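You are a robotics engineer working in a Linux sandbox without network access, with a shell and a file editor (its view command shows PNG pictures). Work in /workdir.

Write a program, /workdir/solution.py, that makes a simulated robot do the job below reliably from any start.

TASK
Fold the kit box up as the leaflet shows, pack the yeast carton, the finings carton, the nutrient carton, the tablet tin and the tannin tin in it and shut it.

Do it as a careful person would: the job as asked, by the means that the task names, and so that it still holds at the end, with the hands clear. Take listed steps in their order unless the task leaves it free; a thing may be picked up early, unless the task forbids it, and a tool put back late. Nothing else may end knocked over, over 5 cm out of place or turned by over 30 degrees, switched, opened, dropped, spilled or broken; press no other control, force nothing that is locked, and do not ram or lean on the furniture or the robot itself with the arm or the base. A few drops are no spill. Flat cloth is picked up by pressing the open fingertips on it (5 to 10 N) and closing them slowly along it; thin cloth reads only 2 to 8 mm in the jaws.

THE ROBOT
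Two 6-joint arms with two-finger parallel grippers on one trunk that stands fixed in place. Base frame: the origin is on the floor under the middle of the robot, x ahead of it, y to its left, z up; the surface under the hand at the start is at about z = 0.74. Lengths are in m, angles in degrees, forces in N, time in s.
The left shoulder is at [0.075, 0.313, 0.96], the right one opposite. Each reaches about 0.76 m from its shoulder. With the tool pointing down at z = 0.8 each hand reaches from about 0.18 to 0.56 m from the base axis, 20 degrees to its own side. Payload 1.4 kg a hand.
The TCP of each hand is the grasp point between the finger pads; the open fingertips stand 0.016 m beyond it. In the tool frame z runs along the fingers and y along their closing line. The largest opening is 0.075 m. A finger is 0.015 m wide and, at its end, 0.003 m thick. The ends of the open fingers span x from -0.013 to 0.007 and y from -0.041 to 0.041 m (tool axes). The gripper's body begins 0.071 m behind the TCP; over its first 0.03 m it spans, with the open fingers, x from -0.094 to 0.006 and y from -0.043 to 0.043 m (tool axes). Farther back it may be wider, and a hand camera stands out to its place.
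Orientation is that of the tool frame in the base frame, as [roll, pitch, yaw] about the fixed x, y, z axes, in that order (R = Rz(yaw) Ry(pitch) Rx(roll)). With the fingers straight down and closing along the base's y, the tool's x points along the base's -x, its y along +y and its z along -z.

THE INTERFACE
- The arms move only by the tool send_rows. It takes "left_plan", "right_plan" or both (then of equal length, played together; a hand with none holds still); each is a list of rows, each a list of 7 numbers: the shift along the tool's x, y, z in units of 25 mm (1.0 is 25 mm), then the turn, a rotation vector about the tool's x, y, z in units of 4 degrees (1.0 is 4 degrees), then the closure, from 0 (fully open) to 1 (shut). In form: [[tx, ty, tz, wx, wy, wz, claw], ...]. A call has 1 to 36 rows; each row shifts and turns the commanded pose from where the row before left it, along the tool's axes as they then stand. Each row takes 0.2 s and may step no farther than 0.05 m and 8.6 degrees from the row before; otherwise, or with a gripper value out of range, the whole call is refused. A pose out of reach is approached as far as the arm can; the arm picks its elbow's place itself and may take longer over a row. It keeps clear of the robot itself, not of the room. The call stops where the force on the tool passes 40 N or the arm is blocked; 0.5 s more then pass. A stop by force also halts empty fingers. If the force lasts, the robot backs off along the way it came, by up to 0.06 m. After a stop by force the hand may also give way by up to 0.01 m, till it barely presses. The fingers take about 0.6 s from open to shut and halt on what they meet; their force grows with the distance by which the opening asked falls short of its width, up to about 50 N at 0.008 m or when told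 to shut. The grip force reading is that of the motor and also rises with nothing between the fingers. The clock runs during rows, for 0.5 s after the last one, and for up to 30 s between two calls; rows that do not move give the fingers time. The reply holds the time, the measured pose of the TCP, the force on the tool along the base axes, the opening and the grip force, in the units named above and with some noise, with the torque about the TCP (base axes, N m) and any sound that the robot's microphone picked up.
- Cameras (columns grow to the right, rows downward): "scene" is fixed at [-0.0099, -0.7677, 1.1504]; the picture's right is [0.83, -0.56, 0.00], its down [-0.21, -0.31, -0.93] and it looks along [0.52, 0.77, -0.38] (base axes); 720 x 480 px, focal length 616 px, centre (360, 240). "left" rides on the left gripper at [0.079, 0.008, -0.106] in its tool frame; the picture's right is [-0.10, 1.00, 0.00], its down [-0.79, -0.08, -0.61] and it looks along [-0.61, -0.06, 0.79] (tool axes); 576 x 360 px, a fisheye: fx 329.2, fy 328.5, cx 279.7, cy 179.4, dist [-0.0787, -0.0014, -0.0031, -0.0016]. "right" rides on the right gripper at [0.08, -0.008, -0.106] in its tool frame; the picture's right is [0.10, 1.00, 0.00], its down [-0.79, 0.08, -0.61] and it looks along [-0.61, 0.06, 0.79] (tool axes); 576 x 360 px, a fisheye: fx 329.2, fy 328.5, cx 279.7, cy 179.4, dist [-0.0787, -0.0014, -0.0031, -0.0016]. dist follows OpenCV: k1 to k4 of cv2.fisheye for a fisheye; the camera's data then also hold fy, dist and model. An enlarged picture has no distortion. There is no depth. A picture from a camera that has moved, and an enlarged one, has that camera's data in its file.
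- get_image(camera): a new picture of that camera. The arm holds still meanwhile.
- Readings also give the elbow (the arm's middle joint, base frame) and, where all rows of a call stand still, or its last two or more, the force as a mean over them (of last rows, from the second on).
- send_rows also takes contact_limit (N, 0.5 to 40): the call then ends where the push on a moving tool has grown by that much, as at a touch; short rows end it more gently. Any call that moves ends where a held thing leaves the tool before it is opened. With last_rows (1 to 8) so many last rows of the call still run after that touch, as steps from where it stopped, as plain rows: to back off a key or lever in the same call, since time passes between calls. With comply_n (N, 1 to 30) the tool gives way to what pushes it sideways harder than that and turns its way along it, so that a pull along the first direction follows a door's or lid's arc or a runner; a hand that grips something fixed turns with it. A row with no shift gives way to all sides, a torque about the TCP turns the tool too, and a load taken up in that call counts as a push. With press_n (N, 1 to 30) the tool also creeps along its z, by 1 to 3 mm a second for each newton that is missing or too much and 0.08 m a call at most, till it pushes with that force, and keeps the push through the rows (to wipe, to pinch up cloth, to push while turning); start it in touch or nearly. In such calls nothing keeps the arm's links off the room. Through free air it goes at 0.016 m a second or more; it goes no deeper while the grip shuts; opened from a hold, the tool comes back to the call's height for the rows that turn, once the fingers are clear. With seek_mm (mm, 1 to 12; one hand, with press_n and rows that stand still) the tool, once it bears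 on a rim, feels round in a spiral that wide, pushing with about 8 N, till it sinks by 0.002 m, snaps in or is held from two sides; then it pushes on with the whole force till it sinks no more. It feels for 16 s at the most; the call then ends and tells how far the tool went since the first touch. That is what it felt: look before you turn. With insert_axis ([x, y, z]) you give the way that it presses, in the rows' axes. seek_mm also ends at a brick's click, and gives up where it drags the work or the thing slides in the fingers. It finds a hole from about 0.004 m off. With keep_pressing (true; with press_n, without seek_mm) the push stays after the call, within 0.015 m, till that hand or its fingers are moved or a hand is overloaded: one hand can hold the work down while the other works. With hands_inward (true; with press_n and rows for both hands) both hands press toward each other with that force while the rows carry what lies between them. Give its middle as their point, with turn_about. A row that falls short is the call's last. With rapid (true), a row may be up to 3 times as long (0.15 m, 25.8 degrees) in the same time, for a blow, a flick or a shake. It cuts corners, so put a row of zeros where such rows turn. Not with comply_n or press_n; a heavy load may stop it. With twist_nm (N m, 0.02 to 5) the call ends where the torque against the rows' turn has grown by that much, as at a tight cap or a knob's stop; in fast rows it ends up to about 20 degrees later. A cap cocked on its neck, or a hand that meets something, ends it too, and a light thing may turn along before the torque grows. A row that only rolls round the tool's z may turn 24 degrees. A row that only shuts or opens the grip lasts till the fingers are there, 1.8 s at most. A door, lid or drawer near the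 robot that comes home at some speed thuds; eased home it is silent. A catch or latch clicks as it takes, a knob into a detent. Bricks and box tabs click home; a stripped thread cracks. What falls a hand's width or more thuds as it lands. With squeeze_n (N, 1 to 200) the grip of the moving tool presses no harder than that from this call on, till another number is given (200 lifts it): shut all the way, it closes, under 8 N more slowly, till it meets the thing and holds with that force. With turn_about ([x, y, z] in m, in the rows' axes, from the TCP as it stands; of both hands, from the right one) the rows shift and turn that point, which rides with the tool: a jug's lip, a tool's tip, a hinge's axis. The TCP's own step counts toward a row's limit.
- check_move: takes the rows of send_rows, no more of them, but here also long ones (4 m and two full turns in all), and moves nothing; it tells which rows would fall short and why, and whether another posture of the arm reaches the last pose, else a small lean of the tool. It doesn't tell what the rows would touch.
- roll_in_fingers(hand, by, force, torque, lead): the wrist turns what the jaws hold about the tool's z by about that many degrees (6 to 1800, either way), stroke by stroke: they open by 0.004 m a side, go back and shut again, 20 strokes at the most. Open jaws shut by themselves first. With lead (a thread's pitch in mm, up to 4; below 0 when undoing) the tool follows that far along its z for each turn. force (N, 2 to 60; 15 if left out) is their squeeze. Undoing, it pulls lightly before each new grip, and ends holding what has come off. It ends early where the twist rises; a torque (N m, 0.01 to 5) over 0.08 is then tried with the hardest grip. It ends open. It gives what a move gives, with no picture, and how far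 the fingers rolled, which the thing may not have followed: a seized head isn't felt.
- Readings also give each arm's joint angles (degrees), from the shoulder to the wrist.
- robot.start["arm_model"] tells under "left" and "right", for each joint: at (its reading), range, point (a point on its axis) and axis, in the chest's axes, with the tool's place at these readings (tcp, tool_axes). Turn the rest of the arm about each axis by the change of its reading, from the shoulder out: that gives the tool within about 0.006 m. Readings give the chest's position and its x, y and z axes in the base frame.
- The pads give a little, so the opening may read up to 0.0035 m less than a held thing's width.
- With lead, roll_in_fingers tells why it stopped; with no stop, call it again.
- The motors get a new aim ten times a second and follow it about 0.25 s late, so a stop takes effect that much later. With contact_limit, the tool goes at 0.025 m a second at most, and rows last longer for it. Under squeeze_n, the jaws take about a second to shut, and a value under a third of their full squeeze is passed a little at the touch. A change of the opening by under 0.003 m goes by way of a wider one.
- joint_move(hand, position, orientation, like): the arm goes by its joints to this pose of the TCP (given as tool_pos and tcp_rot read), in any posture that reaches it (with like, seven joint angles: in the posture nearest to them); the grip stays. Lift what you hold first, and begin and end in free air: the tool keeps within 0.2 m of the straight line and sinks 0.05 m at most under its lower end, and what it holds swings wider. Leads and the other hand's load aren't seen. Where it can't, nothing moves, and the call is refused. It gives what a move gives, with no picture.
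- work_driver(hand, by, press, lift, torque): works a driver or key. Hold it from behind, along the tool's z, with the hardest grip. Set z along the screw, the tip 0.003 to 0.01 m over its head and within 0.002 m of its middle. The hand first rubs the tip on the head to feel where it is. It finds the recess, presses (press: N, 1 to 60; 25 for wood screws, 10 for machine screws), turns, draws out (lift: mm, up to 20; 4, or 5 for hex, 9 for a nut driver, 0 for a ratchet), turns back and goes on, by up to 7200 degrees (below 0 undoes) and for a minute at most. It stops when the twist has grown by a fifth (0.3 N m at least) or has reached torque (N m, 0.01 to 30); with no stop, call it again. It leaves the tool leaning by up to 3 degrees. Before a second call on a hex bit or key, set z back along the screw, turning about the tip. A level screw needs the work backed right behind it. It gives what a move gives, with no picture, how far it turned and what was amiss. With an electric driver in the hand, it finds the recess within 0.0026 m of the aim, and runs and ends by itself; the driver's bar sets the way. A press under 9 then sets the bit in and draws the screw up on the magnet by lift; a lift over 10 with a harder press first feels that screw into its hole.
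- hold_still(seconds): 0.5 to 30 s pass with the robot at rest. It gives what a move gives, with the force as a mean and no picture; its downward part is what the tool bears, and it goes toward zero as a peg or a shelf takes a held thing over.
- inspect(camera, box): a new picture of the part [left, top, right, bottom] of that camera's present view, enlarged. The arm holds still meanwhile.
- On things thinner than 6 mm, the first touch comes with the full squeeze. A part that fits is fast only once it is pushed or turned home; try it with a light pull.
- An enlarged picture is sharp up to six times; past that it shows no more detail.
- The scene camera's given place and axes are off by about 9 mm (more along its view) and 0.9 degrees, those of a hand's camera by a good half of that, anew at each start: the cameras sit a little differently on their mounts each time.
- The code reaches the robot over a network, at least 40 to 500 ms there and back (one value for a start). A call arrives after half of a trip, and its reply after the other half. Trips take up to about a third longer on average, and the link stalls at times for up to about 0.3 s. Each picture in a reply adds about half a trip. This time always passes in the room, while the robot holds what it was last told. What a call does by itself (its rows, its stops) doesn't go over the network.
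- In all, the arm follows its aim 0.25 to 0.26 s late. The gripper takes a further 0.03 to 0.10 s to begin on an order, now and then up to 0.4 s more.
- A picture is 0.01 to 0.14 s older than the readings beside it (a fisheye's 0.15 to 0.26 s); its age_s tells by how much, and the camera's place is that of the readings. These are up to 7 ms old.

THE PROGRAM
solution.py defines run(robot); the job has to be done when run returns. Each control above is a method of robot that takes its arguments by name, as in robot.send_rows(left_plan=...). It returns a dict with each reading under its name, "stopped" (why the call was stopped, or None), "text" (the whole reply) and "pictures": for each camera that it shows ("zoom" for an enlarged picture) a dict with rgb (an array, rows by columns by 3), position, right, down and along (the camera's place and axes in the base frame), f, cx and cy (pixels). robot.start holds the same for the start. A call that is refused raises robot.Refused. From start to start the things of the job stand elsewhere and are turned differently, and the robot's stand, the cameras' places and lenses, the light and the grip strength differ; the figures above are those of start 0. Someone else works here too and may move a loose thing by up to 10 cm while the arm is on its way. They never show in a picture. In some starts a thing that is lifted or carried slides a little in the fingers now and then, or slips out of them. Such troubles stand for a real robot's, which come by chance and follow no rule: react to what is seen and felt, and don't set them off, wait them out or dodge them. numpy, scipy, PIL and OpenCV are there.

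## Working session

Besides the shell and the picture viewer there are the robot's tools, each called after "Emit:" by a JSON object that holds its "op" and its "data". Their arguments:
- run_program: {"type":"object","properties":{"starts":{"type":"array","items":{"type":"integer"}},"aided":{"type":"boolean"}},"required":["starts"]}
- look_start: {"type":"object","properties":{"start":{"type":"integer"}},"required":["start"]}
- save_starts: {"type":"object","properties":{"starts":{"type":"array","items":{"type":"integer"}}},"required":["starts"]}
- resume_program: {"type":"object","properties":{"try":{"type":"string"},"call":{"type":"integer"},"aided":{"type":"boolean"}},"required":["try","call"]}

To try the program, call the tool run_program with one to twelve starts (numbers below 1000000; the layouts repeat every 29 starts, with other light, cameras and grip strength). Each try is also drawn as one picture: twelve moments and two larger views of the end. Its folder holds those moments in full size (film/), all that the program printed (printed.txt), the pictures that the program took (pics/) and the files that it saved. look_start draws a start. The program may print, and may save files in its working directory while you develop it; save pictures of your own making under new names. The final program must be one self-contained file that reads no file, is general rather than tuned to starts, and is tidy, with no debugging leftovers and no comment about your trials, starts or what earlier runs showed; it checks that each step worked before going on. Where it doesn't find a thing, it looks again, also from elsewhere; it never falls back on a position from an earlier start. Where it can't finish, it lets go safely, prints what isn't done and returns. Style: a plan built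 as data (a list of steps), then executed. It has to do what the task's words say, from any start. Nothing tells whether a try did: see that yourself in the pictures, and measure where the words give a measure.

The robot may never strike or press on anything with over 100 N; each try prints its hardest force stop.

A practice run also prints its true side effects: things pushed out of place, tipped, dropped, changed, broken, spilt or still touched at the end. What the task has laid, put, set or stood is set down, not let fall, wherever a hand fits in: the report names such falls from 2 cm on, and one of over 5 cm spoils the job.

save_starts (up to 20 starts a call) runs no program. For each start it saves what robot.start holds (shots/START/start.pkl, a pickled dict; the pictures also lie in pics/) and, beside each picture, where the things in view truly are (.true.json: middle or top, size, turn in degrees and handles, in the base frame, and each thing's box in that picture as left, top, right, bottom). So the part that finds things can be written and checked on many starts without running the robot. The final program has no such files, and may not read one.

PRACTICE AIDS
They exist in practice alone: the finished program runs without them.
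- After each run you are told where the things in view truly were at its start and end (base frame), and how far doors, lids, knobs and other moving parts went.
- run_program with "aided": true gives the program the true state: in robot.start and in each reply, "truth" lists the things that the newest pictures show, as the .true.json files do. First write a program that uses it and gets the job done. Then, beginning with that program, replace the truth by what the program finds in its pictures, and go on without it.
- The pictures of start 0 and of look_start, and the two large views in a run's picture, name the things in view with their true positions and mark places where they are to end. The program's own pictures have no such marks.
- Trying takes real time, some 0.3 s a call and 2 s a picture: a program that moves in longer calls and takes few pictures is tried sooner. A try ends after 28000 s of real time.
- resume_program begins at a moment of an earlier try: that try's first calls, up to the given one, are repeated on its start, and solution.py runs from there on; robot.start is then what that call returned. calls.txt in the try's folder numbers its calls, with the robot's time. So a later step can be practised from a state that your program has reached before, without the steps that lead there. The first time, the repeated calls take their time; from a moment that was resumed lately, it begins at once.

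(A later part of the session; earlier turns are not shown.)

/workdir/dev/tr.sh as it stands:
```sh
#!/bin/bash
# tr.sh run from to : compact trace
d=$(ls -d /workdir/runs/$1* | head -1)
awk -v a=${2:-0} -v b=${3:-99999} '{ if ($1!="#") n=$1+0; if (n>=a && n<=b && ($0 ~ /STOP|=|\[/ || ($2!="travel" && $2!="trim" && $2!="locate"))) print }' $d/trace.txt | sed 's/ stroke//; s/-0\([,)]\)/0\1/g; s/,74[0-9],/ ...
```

```bash
cd /workdir/dev; cat dbg.py exp30.py mk.sh build.sh ck.sh st.py data.py; cat goods.py
```

```text
import numpy as np, pickle, time, base64, zlib, sys
np.set_printoptions(precision=1,suppress=True,linewidth=200)
SHORT={'left side':'side-','right side':'side+','left front ear':'front ear-','right front ear':'front ear+','left back ear':'back ear-','right back ear':'back ear+','front wall':'front','wall top':'top','inner wall':'inner','back wall':'back','lid':'lid','lid flap':'flap','left lid wing':'wing-','right lid wing':'wing+'}
class Log:
    def __init__(self, robot):
        self.r=robot; self.start=robot.start; self.Refused=robot.Refused; self.items=[]; self.note={}; self.extra={}; self.mover=None; self.box=None; self.shown={}; self.job=None; self.locates=[]; self.npics=0; self.t0=time.time()
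        self.items.append(('start',{},self.strip(robot.start),{})); self.truth=robot.start.get('truth',[]); self.n=0; self.last=robot.start
    def strip(self,r):
        o={k:v for k,v in r.items() if k!='pictures'}
        o['pictures']={c:{k:v for k,v in p.items() if k!='rgb'} for c,p in r.get('pictures',{}).items()}
        return o
    def __getattr__(self,n):
        f=getattr(self.r,n)
        def g(**kw):
            r=f(**kw); self.n+=1; self.npics+=len(r.get('pictures',{}))
            note=dict(self.note)
            if self.mover: note['arms']={s:dict(aim=a.aim.copy(),goal=a.goal.copy(),lean=a.lean.copy(),errors=a.errors.copy(),state=a.state(),camera=a.camera(),tool=a.tool(),opening=a.opening) for s,a in self.mover.arms.items()}
            if self.box: note['box']=(self.box.place.copy(),self.box.table,dict(self.box.angles))
            self.items.append((n,kw,self.strip(r),note))
            if 'truth' in r: self.truth=list({t['name']:t for t in self.truth+r['truth']}.values())
            if n=='send_rows': self.last=r
            self.trace(n,kw,r)
            if r.get('stopped') and 'left the tool' not in r['stopped']: print('  STOP',self.n,r['stopped'].split(';')[0].replace('(the readings are from after the stop)','').replace('stopped in ',''))
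            return r
        return g
    def trace(self,n,kw,r):
        f=sys._getframe(2); names=[]
        while f and len(names)<2:
            if f.f_code.co_name not in ('send','follow','line','g','<lambda>','<listcomp>','swing'): names.append(f.f_code.co_name)
            f=f.f_back
        t=f"{self.n} {names[0][:9]}"
        if n not in ('send_rows',): t+=' '+n
        if self.mover and self.box and self.truth and 'gauge' in self.extra:
            b=self.truebox(); T=self.extra['gauge']@pose(rot([0,0,b[2]]),[b[0],b[1],self.box.table])
            for s,a in self.mover.arms.items():
                if s+'_plan' in kw:
                    a.take(r); tl=inv(T)@a.tool(); p=apply(tl,[0,0,TIP])*1000; g=apply(inv(T)@self.mover.here(a).tool,[0,0,TIP])*1000; F=a.force@T[:3,:3]
                    t+=f" {s[0].upper()}({p[0]:.0f},{p[1]:.0f},{p[2]:.0f}) m({p[0]-g[0]:.0f},{p[1]-g[1]:.0f},{p[2]-g[2]:.0f}) z({np.degrees(np.arcsin(tl[0,2])):.0f},{np.degrees(np.arcsin(tl[1,2])):.0f}) F({F[0]:.0f},{F[1]:.0f},{F[2]:.0f}) o{a.opening*1000:.1f} g{r[s+'_finger_force']:.0f}"
        if self.truth:
            now=self.true(); old=self.shown
            for k in list(now)+[k for k in old if k not in now]:
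                v=now.get(k,0); o=old.get(k,0)
                if (k=='box' and (o==0 or np.abs(np.array(v)-o).max()>1.1)) or (k!='box' and abs(v-o)>1.4):
                    t+=' '+k.replace('front ear','fe').replace('back ear','be')+'='+(f'{v:.0f}' if k!='box' else ','.join(f'{c:.0f}' for c in v)); old[k]=v
            self.shown=old
        for l in r.get('text','').split('\n'):
            if any(w in l for w in ('sound','hear','click','thud')): t+=' ['+l[:60]+']'
        if r.get('stopped'): t+=' STOP '+r['stopped'][11:50]
        open('trace.txt','a').write(t+'\n')
    def say(self,*a):
        t=' '.join(f'{x:.2f}' if isinstance(x,float) else np.array2string(x,precision=2) if isinstance(x,np.ndarray) else str(x) for x in a).replace("'",''); open('trace.txt','a').write('# '+t+'\n')
    def true(self):
        o={}
        for t in self.truth:
            if t['name']=='kit box': o['box']=(*[round(c*1000) for c in t['centre']],t['yaw'],t['tilt'])
            elif t['name'][8:] in SHORT and abs(t['now'])>0.25: o[SHORT[t['name'][8:]]]=round(t['now'],1)
        return o
    def save(self):
        pickle.dump(self.items,open('log.pkl','wb')); pickle.dump(self.locates,open('locates.pkl','wb'))
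    def checkpoint(self,name,quiet=False,**extra):
        self.extra.update(extra)
        d=dict(arms={s:{k:v for k,v in a.__dict__.items() if k!='chain'} for s,a in self.mover.arms.items()},box=dict(self.box.__dict__),n=self.n,truth=self.truth,extra={**getattr(self,'extra',{}),**extra},start={k:v for k,v in self.items[0][2].items()})
        if self.job and self.job.room.table: r=self.job.room; d['room']=dict(table=r.table,edge=r.edge,things={k:(v.frame,v.low,v.high) for k,v in r.things.items()})
        pickle.dump(d,open(f'ck_{name}.pkl','wb'))
        if not quiet: print('CHECKPOINT',name,'call',self.n)
    def restore(self):
        d=pickle.loads(zlib.decompress(base64.b64decode(STATE))); self.items[0]=('start',{},d['start'],{})
        self.start=d['start']; mv=Mover(self); self.mover=mv; self.n=d['n']
        for s,a in mv.arms.items(): a.__dict__.update(d['arms'][s])
        self.box=Box(0,0,0,0); self.box.__dict__.update(d['box']); self.extra=d['extra']; box=self.box
        self.truth=list({t['name']:t for t in d['start'].get('truth',[])+d.get('truth',[])+self.truth}.values())
        self.roomstate=d.get('room')
        return mv,self.box
    def zoom(self,centre,half=0.09):
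        p=self.items[0][2]['pictures']['scene']; c=apply(inv(read_camera(p)),centre); u,v=project(p,c); h=p['f']*half/c[2]
        return self.inspect(camera='scene',box=[int(max(0,u-1.5*h)),int(max(0,v-h)),int(min(720,u+1.5*h)),int(min(480,v+h))])
    def usetruth(self):
        for t in self.truth:
            if t['name'][8:] in SHORT: self.box.angles[SHORT[t['name'][8:]]]=t['now']
    def rep(self,tag,side='right'):
        a=self.mover.arms[side]; t=apply(inv(self.box.frame())@a.tool(),[0,0,TIP]); g=apply(inv(self.box.frame())@self.mover.here(a).tool,[0,0,TIP])
        print(self.n,tag,'tip',t*1000,'miss',(t-g)*1000,'F',a.force@self.box.frame()[:3,:3],'o',round(a.opening*1000,1),self.last.get(side+'_finger_force'),str(self.true()).replace("'",''),[l for l in self.last.get('text','').split('\n') if 'sound' in l or 'hear' in l or 'click' in l] or '')
    def ang(self,name):
        return [t['now'] for t in self.truth if SHORT.get(t['name'][8:])==name][0] if any(SHORT.get(t['name'][8:])==name for t in self.truth) else 0.0
    def truebox(self):
        t=[t for t in self.truth if t['name']=='kit box'][0]; return np.array([*t['centre'][:2],np.radians(t['yaw'])])
    def sync(self):
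        """box pose and angles from the truth, in the calibrated frame"""
        t=self.truebox(); T=pose(rot([0,0,t[2]]),[t[0],t[1],self.box.table])
        if 'gauge' not in self.extra: self.extra['gauge']=self.box.frame()@inv(T)
        T=self.extra['gauge']@T; self.box.place=np.array([T[0,3],T[1,3],np.arctan2(T[1,0],T[0,0])]); self.usetruth()
        return self.box.frame()

class Aided(Job):
    def locate(self, arm, expected={}):
        r=self.robot; rec=dict(before=(self.box.place.copy(),dict(self.box.angles)),expected=dict(expected),table=self.box.table,views=[],caller=sys._getframe(1).f_code.co_name); self.box.angles.update(expected); cams=[]
        for k in range(2):
            p,c=self.overview(arm,list(expected),cams); cams.append(c)
            rec['views'].append(dict(n=r.n,pic=r.npics,side=arm.side,camera=c,lens=arm.lens,card=arm.card,blockers=self.cloud(self.other(arm))[0],opening=arm.opening))
        r.sync(); rec['true']=(self.box.place.copy(),dict(self.box.angles),r.true()['box'][-1]); r.locates.append(rec)
        r.checkpoint(str(r.n),quiet=True)
    def true_room(self, edge=None):
        from scipy.ndimage import distance_transform_edt
        T={t['name']:t for t in self.robot.truth}; G=self.robot.extra['gauge']; P=np.dstack([GRID,np.full(GRID.shape[:2],.74)])
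        free=GRID[...,0]>edge; self.room.edge=edge; self.room.table=self.box.table
        goods=[t for n,t in T.items() if 'carton' in n or ' tin' in n]; yaw=np.radians(goods[0]['yaw']); R=rot([0,0,yaw]); C=np.array([t['centre'] for t in goods])@R; c=(C.min(0)+C.max(0))/2@R.T
        self.room.things['tray']=Slab(G@pose(R,[c[0],c[1],.74]),[-.1,-.115,0],[.1,.115,.028])
        if 'kit box leaflet' in T:
            l=T['kit box leaflet']; F=G@pose(rot([0,0,np.radians(l['yaw']+90)]),[*l['centre'][:2],.74])
            self.room.things['leaflet foot']=Slab(F,[-.1,-.23,0],[.1,.23,.01]); self.room.things['leaflet']=Slab(F@pose(turn([0,1,0],35),[-.095,0,0]),[0,-.23,0],[.01,.23,.32])
        for s in self.room.things.values(): free&=s.distance(P)>0.001
        self.room.free=distance_transform_edt(free)*CELL
def run(robot):
    import traceback
    robot=Log(robot); mock=robot.r.__class__.__name__=='Mock'; out=[]
    try:
        if FROM is None:
            mv=Mover(robot); box=Box(.4,-.2,0,TABLE); robot.mover,robot.box=mv,box; job=robot.job=JOB(robot,mv,box)
            ok=find_blank(job); print('blank',ok,robot.n,box.place[:2]*1000,round(np.degrees(box.place[2])),robot.true().get('box'))
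            if not ok or not survey_table(job): print('NO SURVEY'); return
            if robot.truth: robot.sync()
            r=job.room; print('room',robot.n,'edge',round(r.edge,3),[(np.round(r.things[n].frame[:2,3],2),round(np.degrees(rotvec(r.things[n].frame[:3,:3])[2]))) for n in ('tray','leaflet foot')])
            robot.checkpoint('cal',quiet=True)
        else:
            mv,box=robot.restore(); job=robot.job=JOB(robot,mv,box)
            if robot.roomstate: d=robot.roomstate; job.room.table,job.room.edge=d['table'],d['edge']; job.room.things={k:Slab(*v) for k,v in d['things'].items()}; job.room.map()
            else: job.true_room(.19)
            if robot.truth and JOB is Aided: robot.sync()
        for k,(what,do,*args) in list(enumerate(make_plan(job)))[FROM or 0:UNTIL]:
            robot.say('STEP',k,what,*args); ok=do(*args); out.append(f'{k}:{robot.n}'); robot.say(robot.true())
            if not ok and not mock: print('FAILED',k,what,args,robot.true()); break
            robot.checkpoint(f's{k}',quiet=True)
        for arm in job.arms: job.park(arm)
    except Exception: print(traceback.format_exc()[-900:])
    finally:
        print(*out); print('real',round(time.time()-robot.t0),'cpu',round(time.process_time()),'clock',robot.last.get('clock')); robot.save()
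#!/bin/bash
# mk.sh JOB FROM UNTIL [state]
cd /workdir/dev; (cat exp30.py; echo "JOB,FROM,UNTIL=$1,$2,$3") > /tmp/e.py
if [ "$2" = None ]; then ./build.sh dbg.py /tmp/e.py; else ./build.sh dbg.py state.py /tmp/e.py; fi
#!/bin/bash
# usage: build.sh [extra files]  -> ../solution.py and lib.py
cd /workdir/dev
cat kin.py model.py vision.py arms.py room.py $(ls scan.py track.py goods.py survey.py steps.py pack.py plan.py 2>/dev/null) > lib.py
[ $# -gt 0 ] && cat lib.py "$@" > ../solution.py && python3 -m py_compile ../solution.py
exit 0
#!/bin/bash
# ck.sh runs/xxx name : embed that checkpoint as state.py
python3 -c "
import zlib,base64,pickle
b=open('/workdir/$1/ck_$2.pkl','rb').read(); print('resume at call',pickle.loads(b)['n'])
open('/workdir/dev/state.py','w').write('STATE=%r\n'%base64.b64encode(zlib.compress(b)))"
import sys,re,glob
for d in sorted(glob.glob(f'/workdir/runs/{sys.argv[1]}*'),key=lambda d:int(d.split('start')[-1])):
    print('==',d.split('/')[-1]); n=0; cnt={}; step=None
    lo,hi=(int(sys.argv[2]),int(sys.argv[3])) if len(sys.argv)>3 else (0,99)
    for l in open(d+'/trace.txt'):
        if l[0]!='#':
            n=int(l.split()[0]); 
            if 'get_image' in l: cnt['pic']=cnt.get('pic',0)+1
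            if 'STOP' in l: cnt['STOP']=cnt.get('STOP',0)+1
            if 'slide' in l or ' drag' in l: cnt['mv']=cnt.get('mv',0)+1
        elif l.startswith('# STEP'): step=int(l.split()[2]); cnt={}; n0=n
        elif l.startswith('# {box') and lo<=step<=hi:
            b=re.search(r'\((.*?)\)',l).group(1).split(', '); a=dict((k.strip(),float(v)) for k,v in re.findall(r', ([a-z +-]+): ([-\d.]+)',l))
            g=lambda *k:'/'.join(f'{a.get(x,0):.0f}' for x in k)
            print(f"{step:2d} {n0}-{n} ({b[0]},{b[1]},{b[3][:-2]}) S{g('side+','side-')} FE{g('front ear+','front ear-')} BE{g('back ear+','back ear-')} F{g('front','top','inner')}"+(f" W{g('wing+','wing-','flap')} B{g('back','lid')}" if step>9 else ''),' '.join(f'{k}{v}' for k,v in cnt.items()))
"""hand pictures with believed camera and true box state"""
import pickle,glob,json,os,numpy as np,cv2
from lib import *
SHORT={'left side':'side-','right side':'side+','left front ear':'front ear-','right front ear':'front ear+','left back ear':'back ear-','right back ear':'back ear+','front wall':'front','wall top':'top','inner wall':'inner','back wall':'back','lid':'lid','lid flap':'flap','left lid wing':'wing-','right lid wing':'wing+'}
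def load(run):
    d=glob.glob(f'/workdir/runs/{run}*')[0]; items=pickle.load(open(d+'/log.pkl','rb'))
    files=sorted(glob.glob(d+'/pics/*.png')); files=[f for f in files if not os.path.basename(f).startswith('000')]
    want=[(k,c) for k,it in enumerate(items) if it[0] in ('get_image','inspect') for c in it[2]['pictures']]
    files=files[-len(want):]; out=[]; truth={}
    ck=pickle.load(open(sorted(glob.glob(d+'/ck_*.pkl'))[0],'rb')); G=ck['extra']['gauge']; table=ck['box']['table']
    for t in ck['start'].get('truth',[]): truth[t['name']]=t
    at=dict(zip(want,files))
    for k,it in enumerate(items):
        for t in it[2].get('truth',[]): truth[t['name']]=t
        for c in it[2]['pictures'] if it[0]=='get_image' else ():
            if c=='scene': continue
            f=at[(k,c)]; assert c in f,(f,c)
            p=dict(it[2]['pictures'][c]); p['rgb']=cv2.imread(f)[...,::-1].copy()
            b=truth['kit box']; box=Box(0,0,0,table); box.set_frame(G@pose(rot([0,0,np.radians(b['yaw'])]),[*b['centre'][:2],table]))
            for n,t in truth.items():
                if n[8:] in SHORT: box.angles[SHORT[n[8:]]]=t['now']
            a=it[3]['arms'][c]
            out.append(dict(file=f,picture=p,box=box,camera=a['camera'],tool=a['tool'],opening=a['opening'],side=c,tilt=b['tilt'],arms=it[3]['arms'],before=it[3]['box']))
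    return out
def draw(picture,camera,box,col=(0,255,0),img=None):
    img=picture['rgb'].copy() if img is None else img
    for name,f in panel_frames(box.angles).items():
        o=np.c_[PANELS[name][3],np.full(len(PANELS[name][3]),CARD/2)]
        for a,b in zip(o,np.roll(o,1,0)):
            P=project(picture,apply(inv(camera)@box.frame()@f,np.linspace(a,b,12)))
            for p in P:
                if np.abs(p).max()<3000: cv2.circle(img,(int(p[0]),int(p[1])),1,col,-1)
    return img
def sheet(imgs,cols,name='/workdir/pics/m.png',w=None):
    if w: imgs=[cv2.resize(i,(w,int(i.shape[0]*w/i.shape[1])),interpolation=cv2.INTER_AREA) for i in imgs]
    while len(imgs)%cols: imgs.append(imgs[0]*0)
    cv2.imwrite(name,np.vstack([np.hstack(imgs[k:k+cols]) for k in range(0,len(imgs),cols)])[...,::-1])


# ---------------------------------------------------------------- the goods
# name: size, hue, place in the box
GOODS = {'yeast carton': ((0.055, 0.036, 0.020), 48, (0.043, -0.028)),
         'finings carton': ((0.070, 0.030, 0.022), 183, (-0.036, -0.028)),
         'nutrient carton': ((0.050, 0.040, 0.022), 302, (0.0, 0.031)),
         'tablet tin': ((0.040, 0.040, 0.022), 137, (0.056, 0.031)),
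         'tannin tin': ((0.040, 0.040, 0.022), 220, (-0.056, 0.031))}
COMPASS = np.array([np.cos(np.arange(24) * np.pi / 12), np.sin(np.arange(24) * np.pi / 12)])


class Good:
    """A carton or tin as it lies: the frame under its middle, its size along that frame, and how badly it fitted."""

    def __init__(self, name, frame, size, misfit):
        self.name, self.frame, self.size, self.misfit = name, frame, np.array(size), misfit
        self.round = 'tin' in name and size[0] == size[1]

    def corners(self):
        rim = COMPASS.T if self.round else np.array([(1, 1), (1, -1), (-1, 1), (-1, -1)])
        return np.vstack([np.c_[rim * self.size[:2] / 2, np.full(len(rim), z)] for z in (0, self.size[2])])

    def slab(self):
        return Slab(self.frame, self.size * [-0.5, -0.5, 0], self.size * [0.5, 0.5, 1])


def colour_blobs(picture, card, name):
    """Outlines (pixels) of the patches that have this thing's colour; card is the card's log colour in that camera."""
    logs = log_colours(picture) - card
    red, blue = logs[..., 0] - logs[..., 1] + 0.13, logs[..., 2] - logs[..., 1] - 0.25
    off = (np.degrees(np.arctan2(blue, red)) - GOODS[name][1] + 180) % 360 - 180
    mask = (np.abs(off) < 21) & (np.hypot(red, blue) > 0.19) & (picture['rgb'].max(2) > 20)
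    if 'nutrient' in name:
        mask = (red > 0.36 + 0.2 * np.maximum(0, -blue - 0.55)) & (blue < -0.25) & (logs.mean(2) > np.percentile(logs.mean(2), 80) - 1.6)
    mask = cv2.morphologyEx(np.uint8(mask), cv2.MORPH_OPEN, np.ones((2, 2), np.uint8)) & mask
    count, labels, stats, _ = cv2.connectedComponentsWithStats(cv2.dilate(mask, np.ones((9, 9), np.uint8)))
    blobs = [np.argwhere((labels == k) & (mask > 0))[:, ::-1] for k in 1 + np.argsort(-stats[1:, 4])[:4]]
    return [cv2.convexHull(np.int32(blob))[:, 0] + 0.5 for blob in blobs if len(blob) > 60]


def find_good(name, picture, camera, card, floor):
    """The thing as it best explains a patch of its colour, or None."""
    found, size = [], GOODS[name][0]
    for outline in colour_blobs(picture, card, name):
        lines = rays(picture, outline) @ camera[:3, :3].T
        sight = unit(lines.min(0) + lines.max(0))
        if sight[2] > -0.4:
            continue
        distance = (floor + 0.011 - camera[2, 3]) / sight[2]
        middle, facing = camera[:3, 3] + distance * sight, hand(np.zeros(3), sight, [1, 0.1, 0])[:3, :3]

        def reach(directions):
            local = directions @ facing
            return (local[:, :2] / local[:, 2:] @ COMPASS).max(0) * distance
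        for posture, order in enumerate(((0, 1, 2), (0, 2, 1), (1, 2, 0))):
            good = Good(name, None, np.take(size, order), 0.0)

            def misses(x):
                good.frame = pose(rot([0, 0, x[2]]), [x[0], x[1], floor])
                return reach(apply(good.frame, good.corners()) - camera[:3, 3]) - reach(lines)
            yaw = min(np.radians(np.arange(0, 180, 15)), key=lambda yaw: np.std(misses([*middle[:2], yaw])))
            fit = least_squares(misses, [*middle[:2], yaw], x_scale=[0.001, 0.001, 0.03], max_nfev=15)
            good.misfit = np.sqrt(np.mean(misses(fit.x) ** 2)) + 0.0008 * (posture > 0)
            found.append(good)
    return min((good for good in found if good.misfit < 0.012), key=lambda good: good.misfit, default=None)
```

```bash
cd /workdir/dev; cat ed.py; cat mock.py | head -70; ./tr.sh 073_start3 1000 1400 150 | grep -n '^#' | tail -40
```

```text
class Ed:
    def __init__(s,f): s.f='/workdir/dev/'+f; s.s=open(s.f).read()
    def rep(s,a,b,n=1):
        assert s.s.count(a)==n or (n==0 and a in s.s),(a,s.s.count(a)); s.s=s.s.replace(a,b); return s
    def cut(s,a,b,new=''):
        i=s.s.index(a); j=s.s.index(b,i) if b else len(s.s); s.s=s.s[:i]+new+s.s[j:]; return s
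    def save(s): open(s.f,'w').write(s.s)
"""dry run of ../solution.py against a kinematic mock: mock.py runs/xxx call"""
import sys,pickle,os,runpy,copy,numpy as np
from scipy.spatial.transform import Rotation as R
items=pickle.load(open(f'/workdir/{sys.argv[1]}/log.pkl','rb'))
idx=int(sys.argv[2]) if len(sys.argv)>2 else len(items)-1
st={}
first=int(open(f'/workdir/{sys.argv[1]}/trace.txt').read().replace('#','\n#').split('\n')[0].split()[0] if 0 else [l for l in open(f'/workdir/{sys.argv[1]}/trace.txt') if l[0]!='#'][0].split()[0]) if os.path.exists(f'/workdir/{sys.argv[1]}/trace.txt') else 1
idx-=first-1
for it in items[:idx+1]: st.update({k:v for k,v in it[2].items() if k!='pictures'})
pics=copy.deepcopy(items[0][2]['pictures'])
for c,p in pics.items(): p['rgb']=np.full((480,720,3) if c=='scene' else (360,576,3),100,np.uint8)
class Mock:
    class Refused(Exception): pass
    start={**st,'pictures':pics}; n=0
    def send_rows(s,left_plan=None,right_plan=None,**kw):
        for side,plan in (('left',left_plan),('right',right_plan)):
            if not plan: continue
            assert len(plan)<=36
            p=np.array(st[side+'_tool_pos'],float); r=R.from_euler('xyz',st[side+'_tcp_rot'],degrees=True)
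            for row in plan:
                assert np.linalg.norm(row[:3])<=2 and np.linalg.norm(row[3:6])*4<=8.6,row
                p=p+r.apply(np.array(row[:3])*.025); r=r*R.from_rotvec(np.array(row[3:6])*4,degrees=True)
            st[side+'_tool_pos']=list(p); st[side+'_tcp_rot']=list(r.as_euler('xyz',degrees=True)); st[side+'_opening']=.075*(1-plan[-1][6])
        s.n+=1
        return {**st,'stopped':None,'text':'','pictures':{}}
    def get_image(s,camera): return {**st,'stopped':None,'text':'','pictures':{camera:pics[camera]}}
    def inspect(s,camera,box): return {**st,'stopped':None,'text':'','pictures':{'zoom':pics[camera]}}
    def hold_still(s,**k): return {**st,'stopped':None,'text':'','pictures':{}}
    joint_move=hold_still
os.makedirs('/tmp/mock',exist_ok=True); os.chdir('/tmp/mock'); os.system('rm -f trace.txt')
m=Mock(); runpy.run_path('/workdir/solution.py')['run'](m); print('mock calls',m.n)
10:# push [0.06] 0.00 90 0
22:# push [0.01] 0.00 90 0
34:# {box: (402, -395, 741, 16.0, 0), lid: 5.5, back: 38.3, wing-: 94.4, back ear-: 93.9, wing+: 89.4, flap: 60.8, back ear+: 92.7, side-: 88.9, side+: 8
35:# STEP 14 pack the yeast carton yeast carton
37:# arrange [-2.16] [-0.01] [-100.  240.    0.] -10.00
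46:# yeast carton right -0.05 {width: np.float64(0.036), lean: -30, side: -1} 1.66
49:#   shift [6.92 1.59 0.  ] 1.83
58:# arrange [-0.] [0.06] [40. 60.  0.] -20.00
68:# yeast carton left -0.10 {width: np.float64(0.055), lean: 15, side: -1} 1.46
70:#   shift [-0.82 -1.1   0.  ] 1.42
80:# {box: (268, -174, 741, 1.0, 0), lid: 3.6, back: 33.5, wing-: 94.2, back ear-: 93.7, wing+: 86.9, flap: 60.3, back ear+: 92.9, side-: 88.9, side+: 89
81:# STEP 15 pack the finings carton finings carton
83:# arrange [-0.25] [0.06] [60. 60.  0.] -40.00
92:# finings carton left -0.04 {width: np.float64(0.03), lean: 0, side: -1} 0.73
96:#   shift [ 0.48 -0.34  0.  ] 1.04
106:# {box: (312, -123, 741, -37.0, 0), lid: 5.2, back: 36.6, wing-: 94.2, back ear-: 93.6, wing+: 86.9, flap: 61.7, back ear+: 92.9, side-: 88.9, side+: 
107:# STEP 16 pack the nutrient carton nutrient carton
109:# arrange [0.07] [0.07] [0. 0. 0.] 0.00
110:# nutrient carton left 0.14 {width: np.float64(0.04), lean: -15, side: -1} 1.35
112:#   shift [-0.44 -0.01  0.  ] 1.83
124:# {box: (312, -123, 741, -37.0, 0), lid: 5.2, back: 36.6, wing-: 94.2, back ear-: 93.6, wing+: 86.9, flap: 61.6, back ear+: 92.9, side-: 88.9, side+: 
125:# STEP 17 pack the tablet tin tablet tin
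128:# arrange [0.07] [0.07] [0. 0. 0.] 0.00
129:# tablet tin left -0.03 {width: np.float64(0.04), lean: -15, side: -1} 1.44
135:# arrange [0.07] [0.07] [0. 0. 0.] 0.00
136:# tablet tin left -0.02 {width: np.float64(0.04), lean: 15, side: 1} 1.77
142:# arrange [0.07] [0.07] [0. 0. 0.] 0.00
143:# tablet tin left -0.02 {width: np.float64(0.04), lean: -15, side: -1} 1.97
149:# arrange [0.07] [0.07] [0. 0. 0.] 0.00
150:# tablet tin left -0.02 {width: np.float64(0.04), lean: -15, side: -1} 1.86
157:# arrange [0.07] [0.07] [0. 0. 0.] 0.00
158:# tablet tin left -0.02 {width: np.float64(0.04), lean: -15, side: -1} 2.61
162:# arrange [0.07] [0.07] [0. 0. 0.] 0.00
163:# tablet tin left -0.02 {width: np.float64(0.04), lean: -15, side: -1} 3.13
167:# arrange [0.07] [0.07] [0. 0. 0.] 0.00
168:# tablet tin left -0.02 {width: np.float64(0.04), lean: -15, side: -1} 2.39
171:# {box: (277, -153, 741, -41.0, 0), lid: 2.4, back: 14.1, wing-: 88.8, back ear-: 93.6, wing+: 86.9, flap: 61.5, back ear+: 92.9, side-: 88.9, side+: 
```

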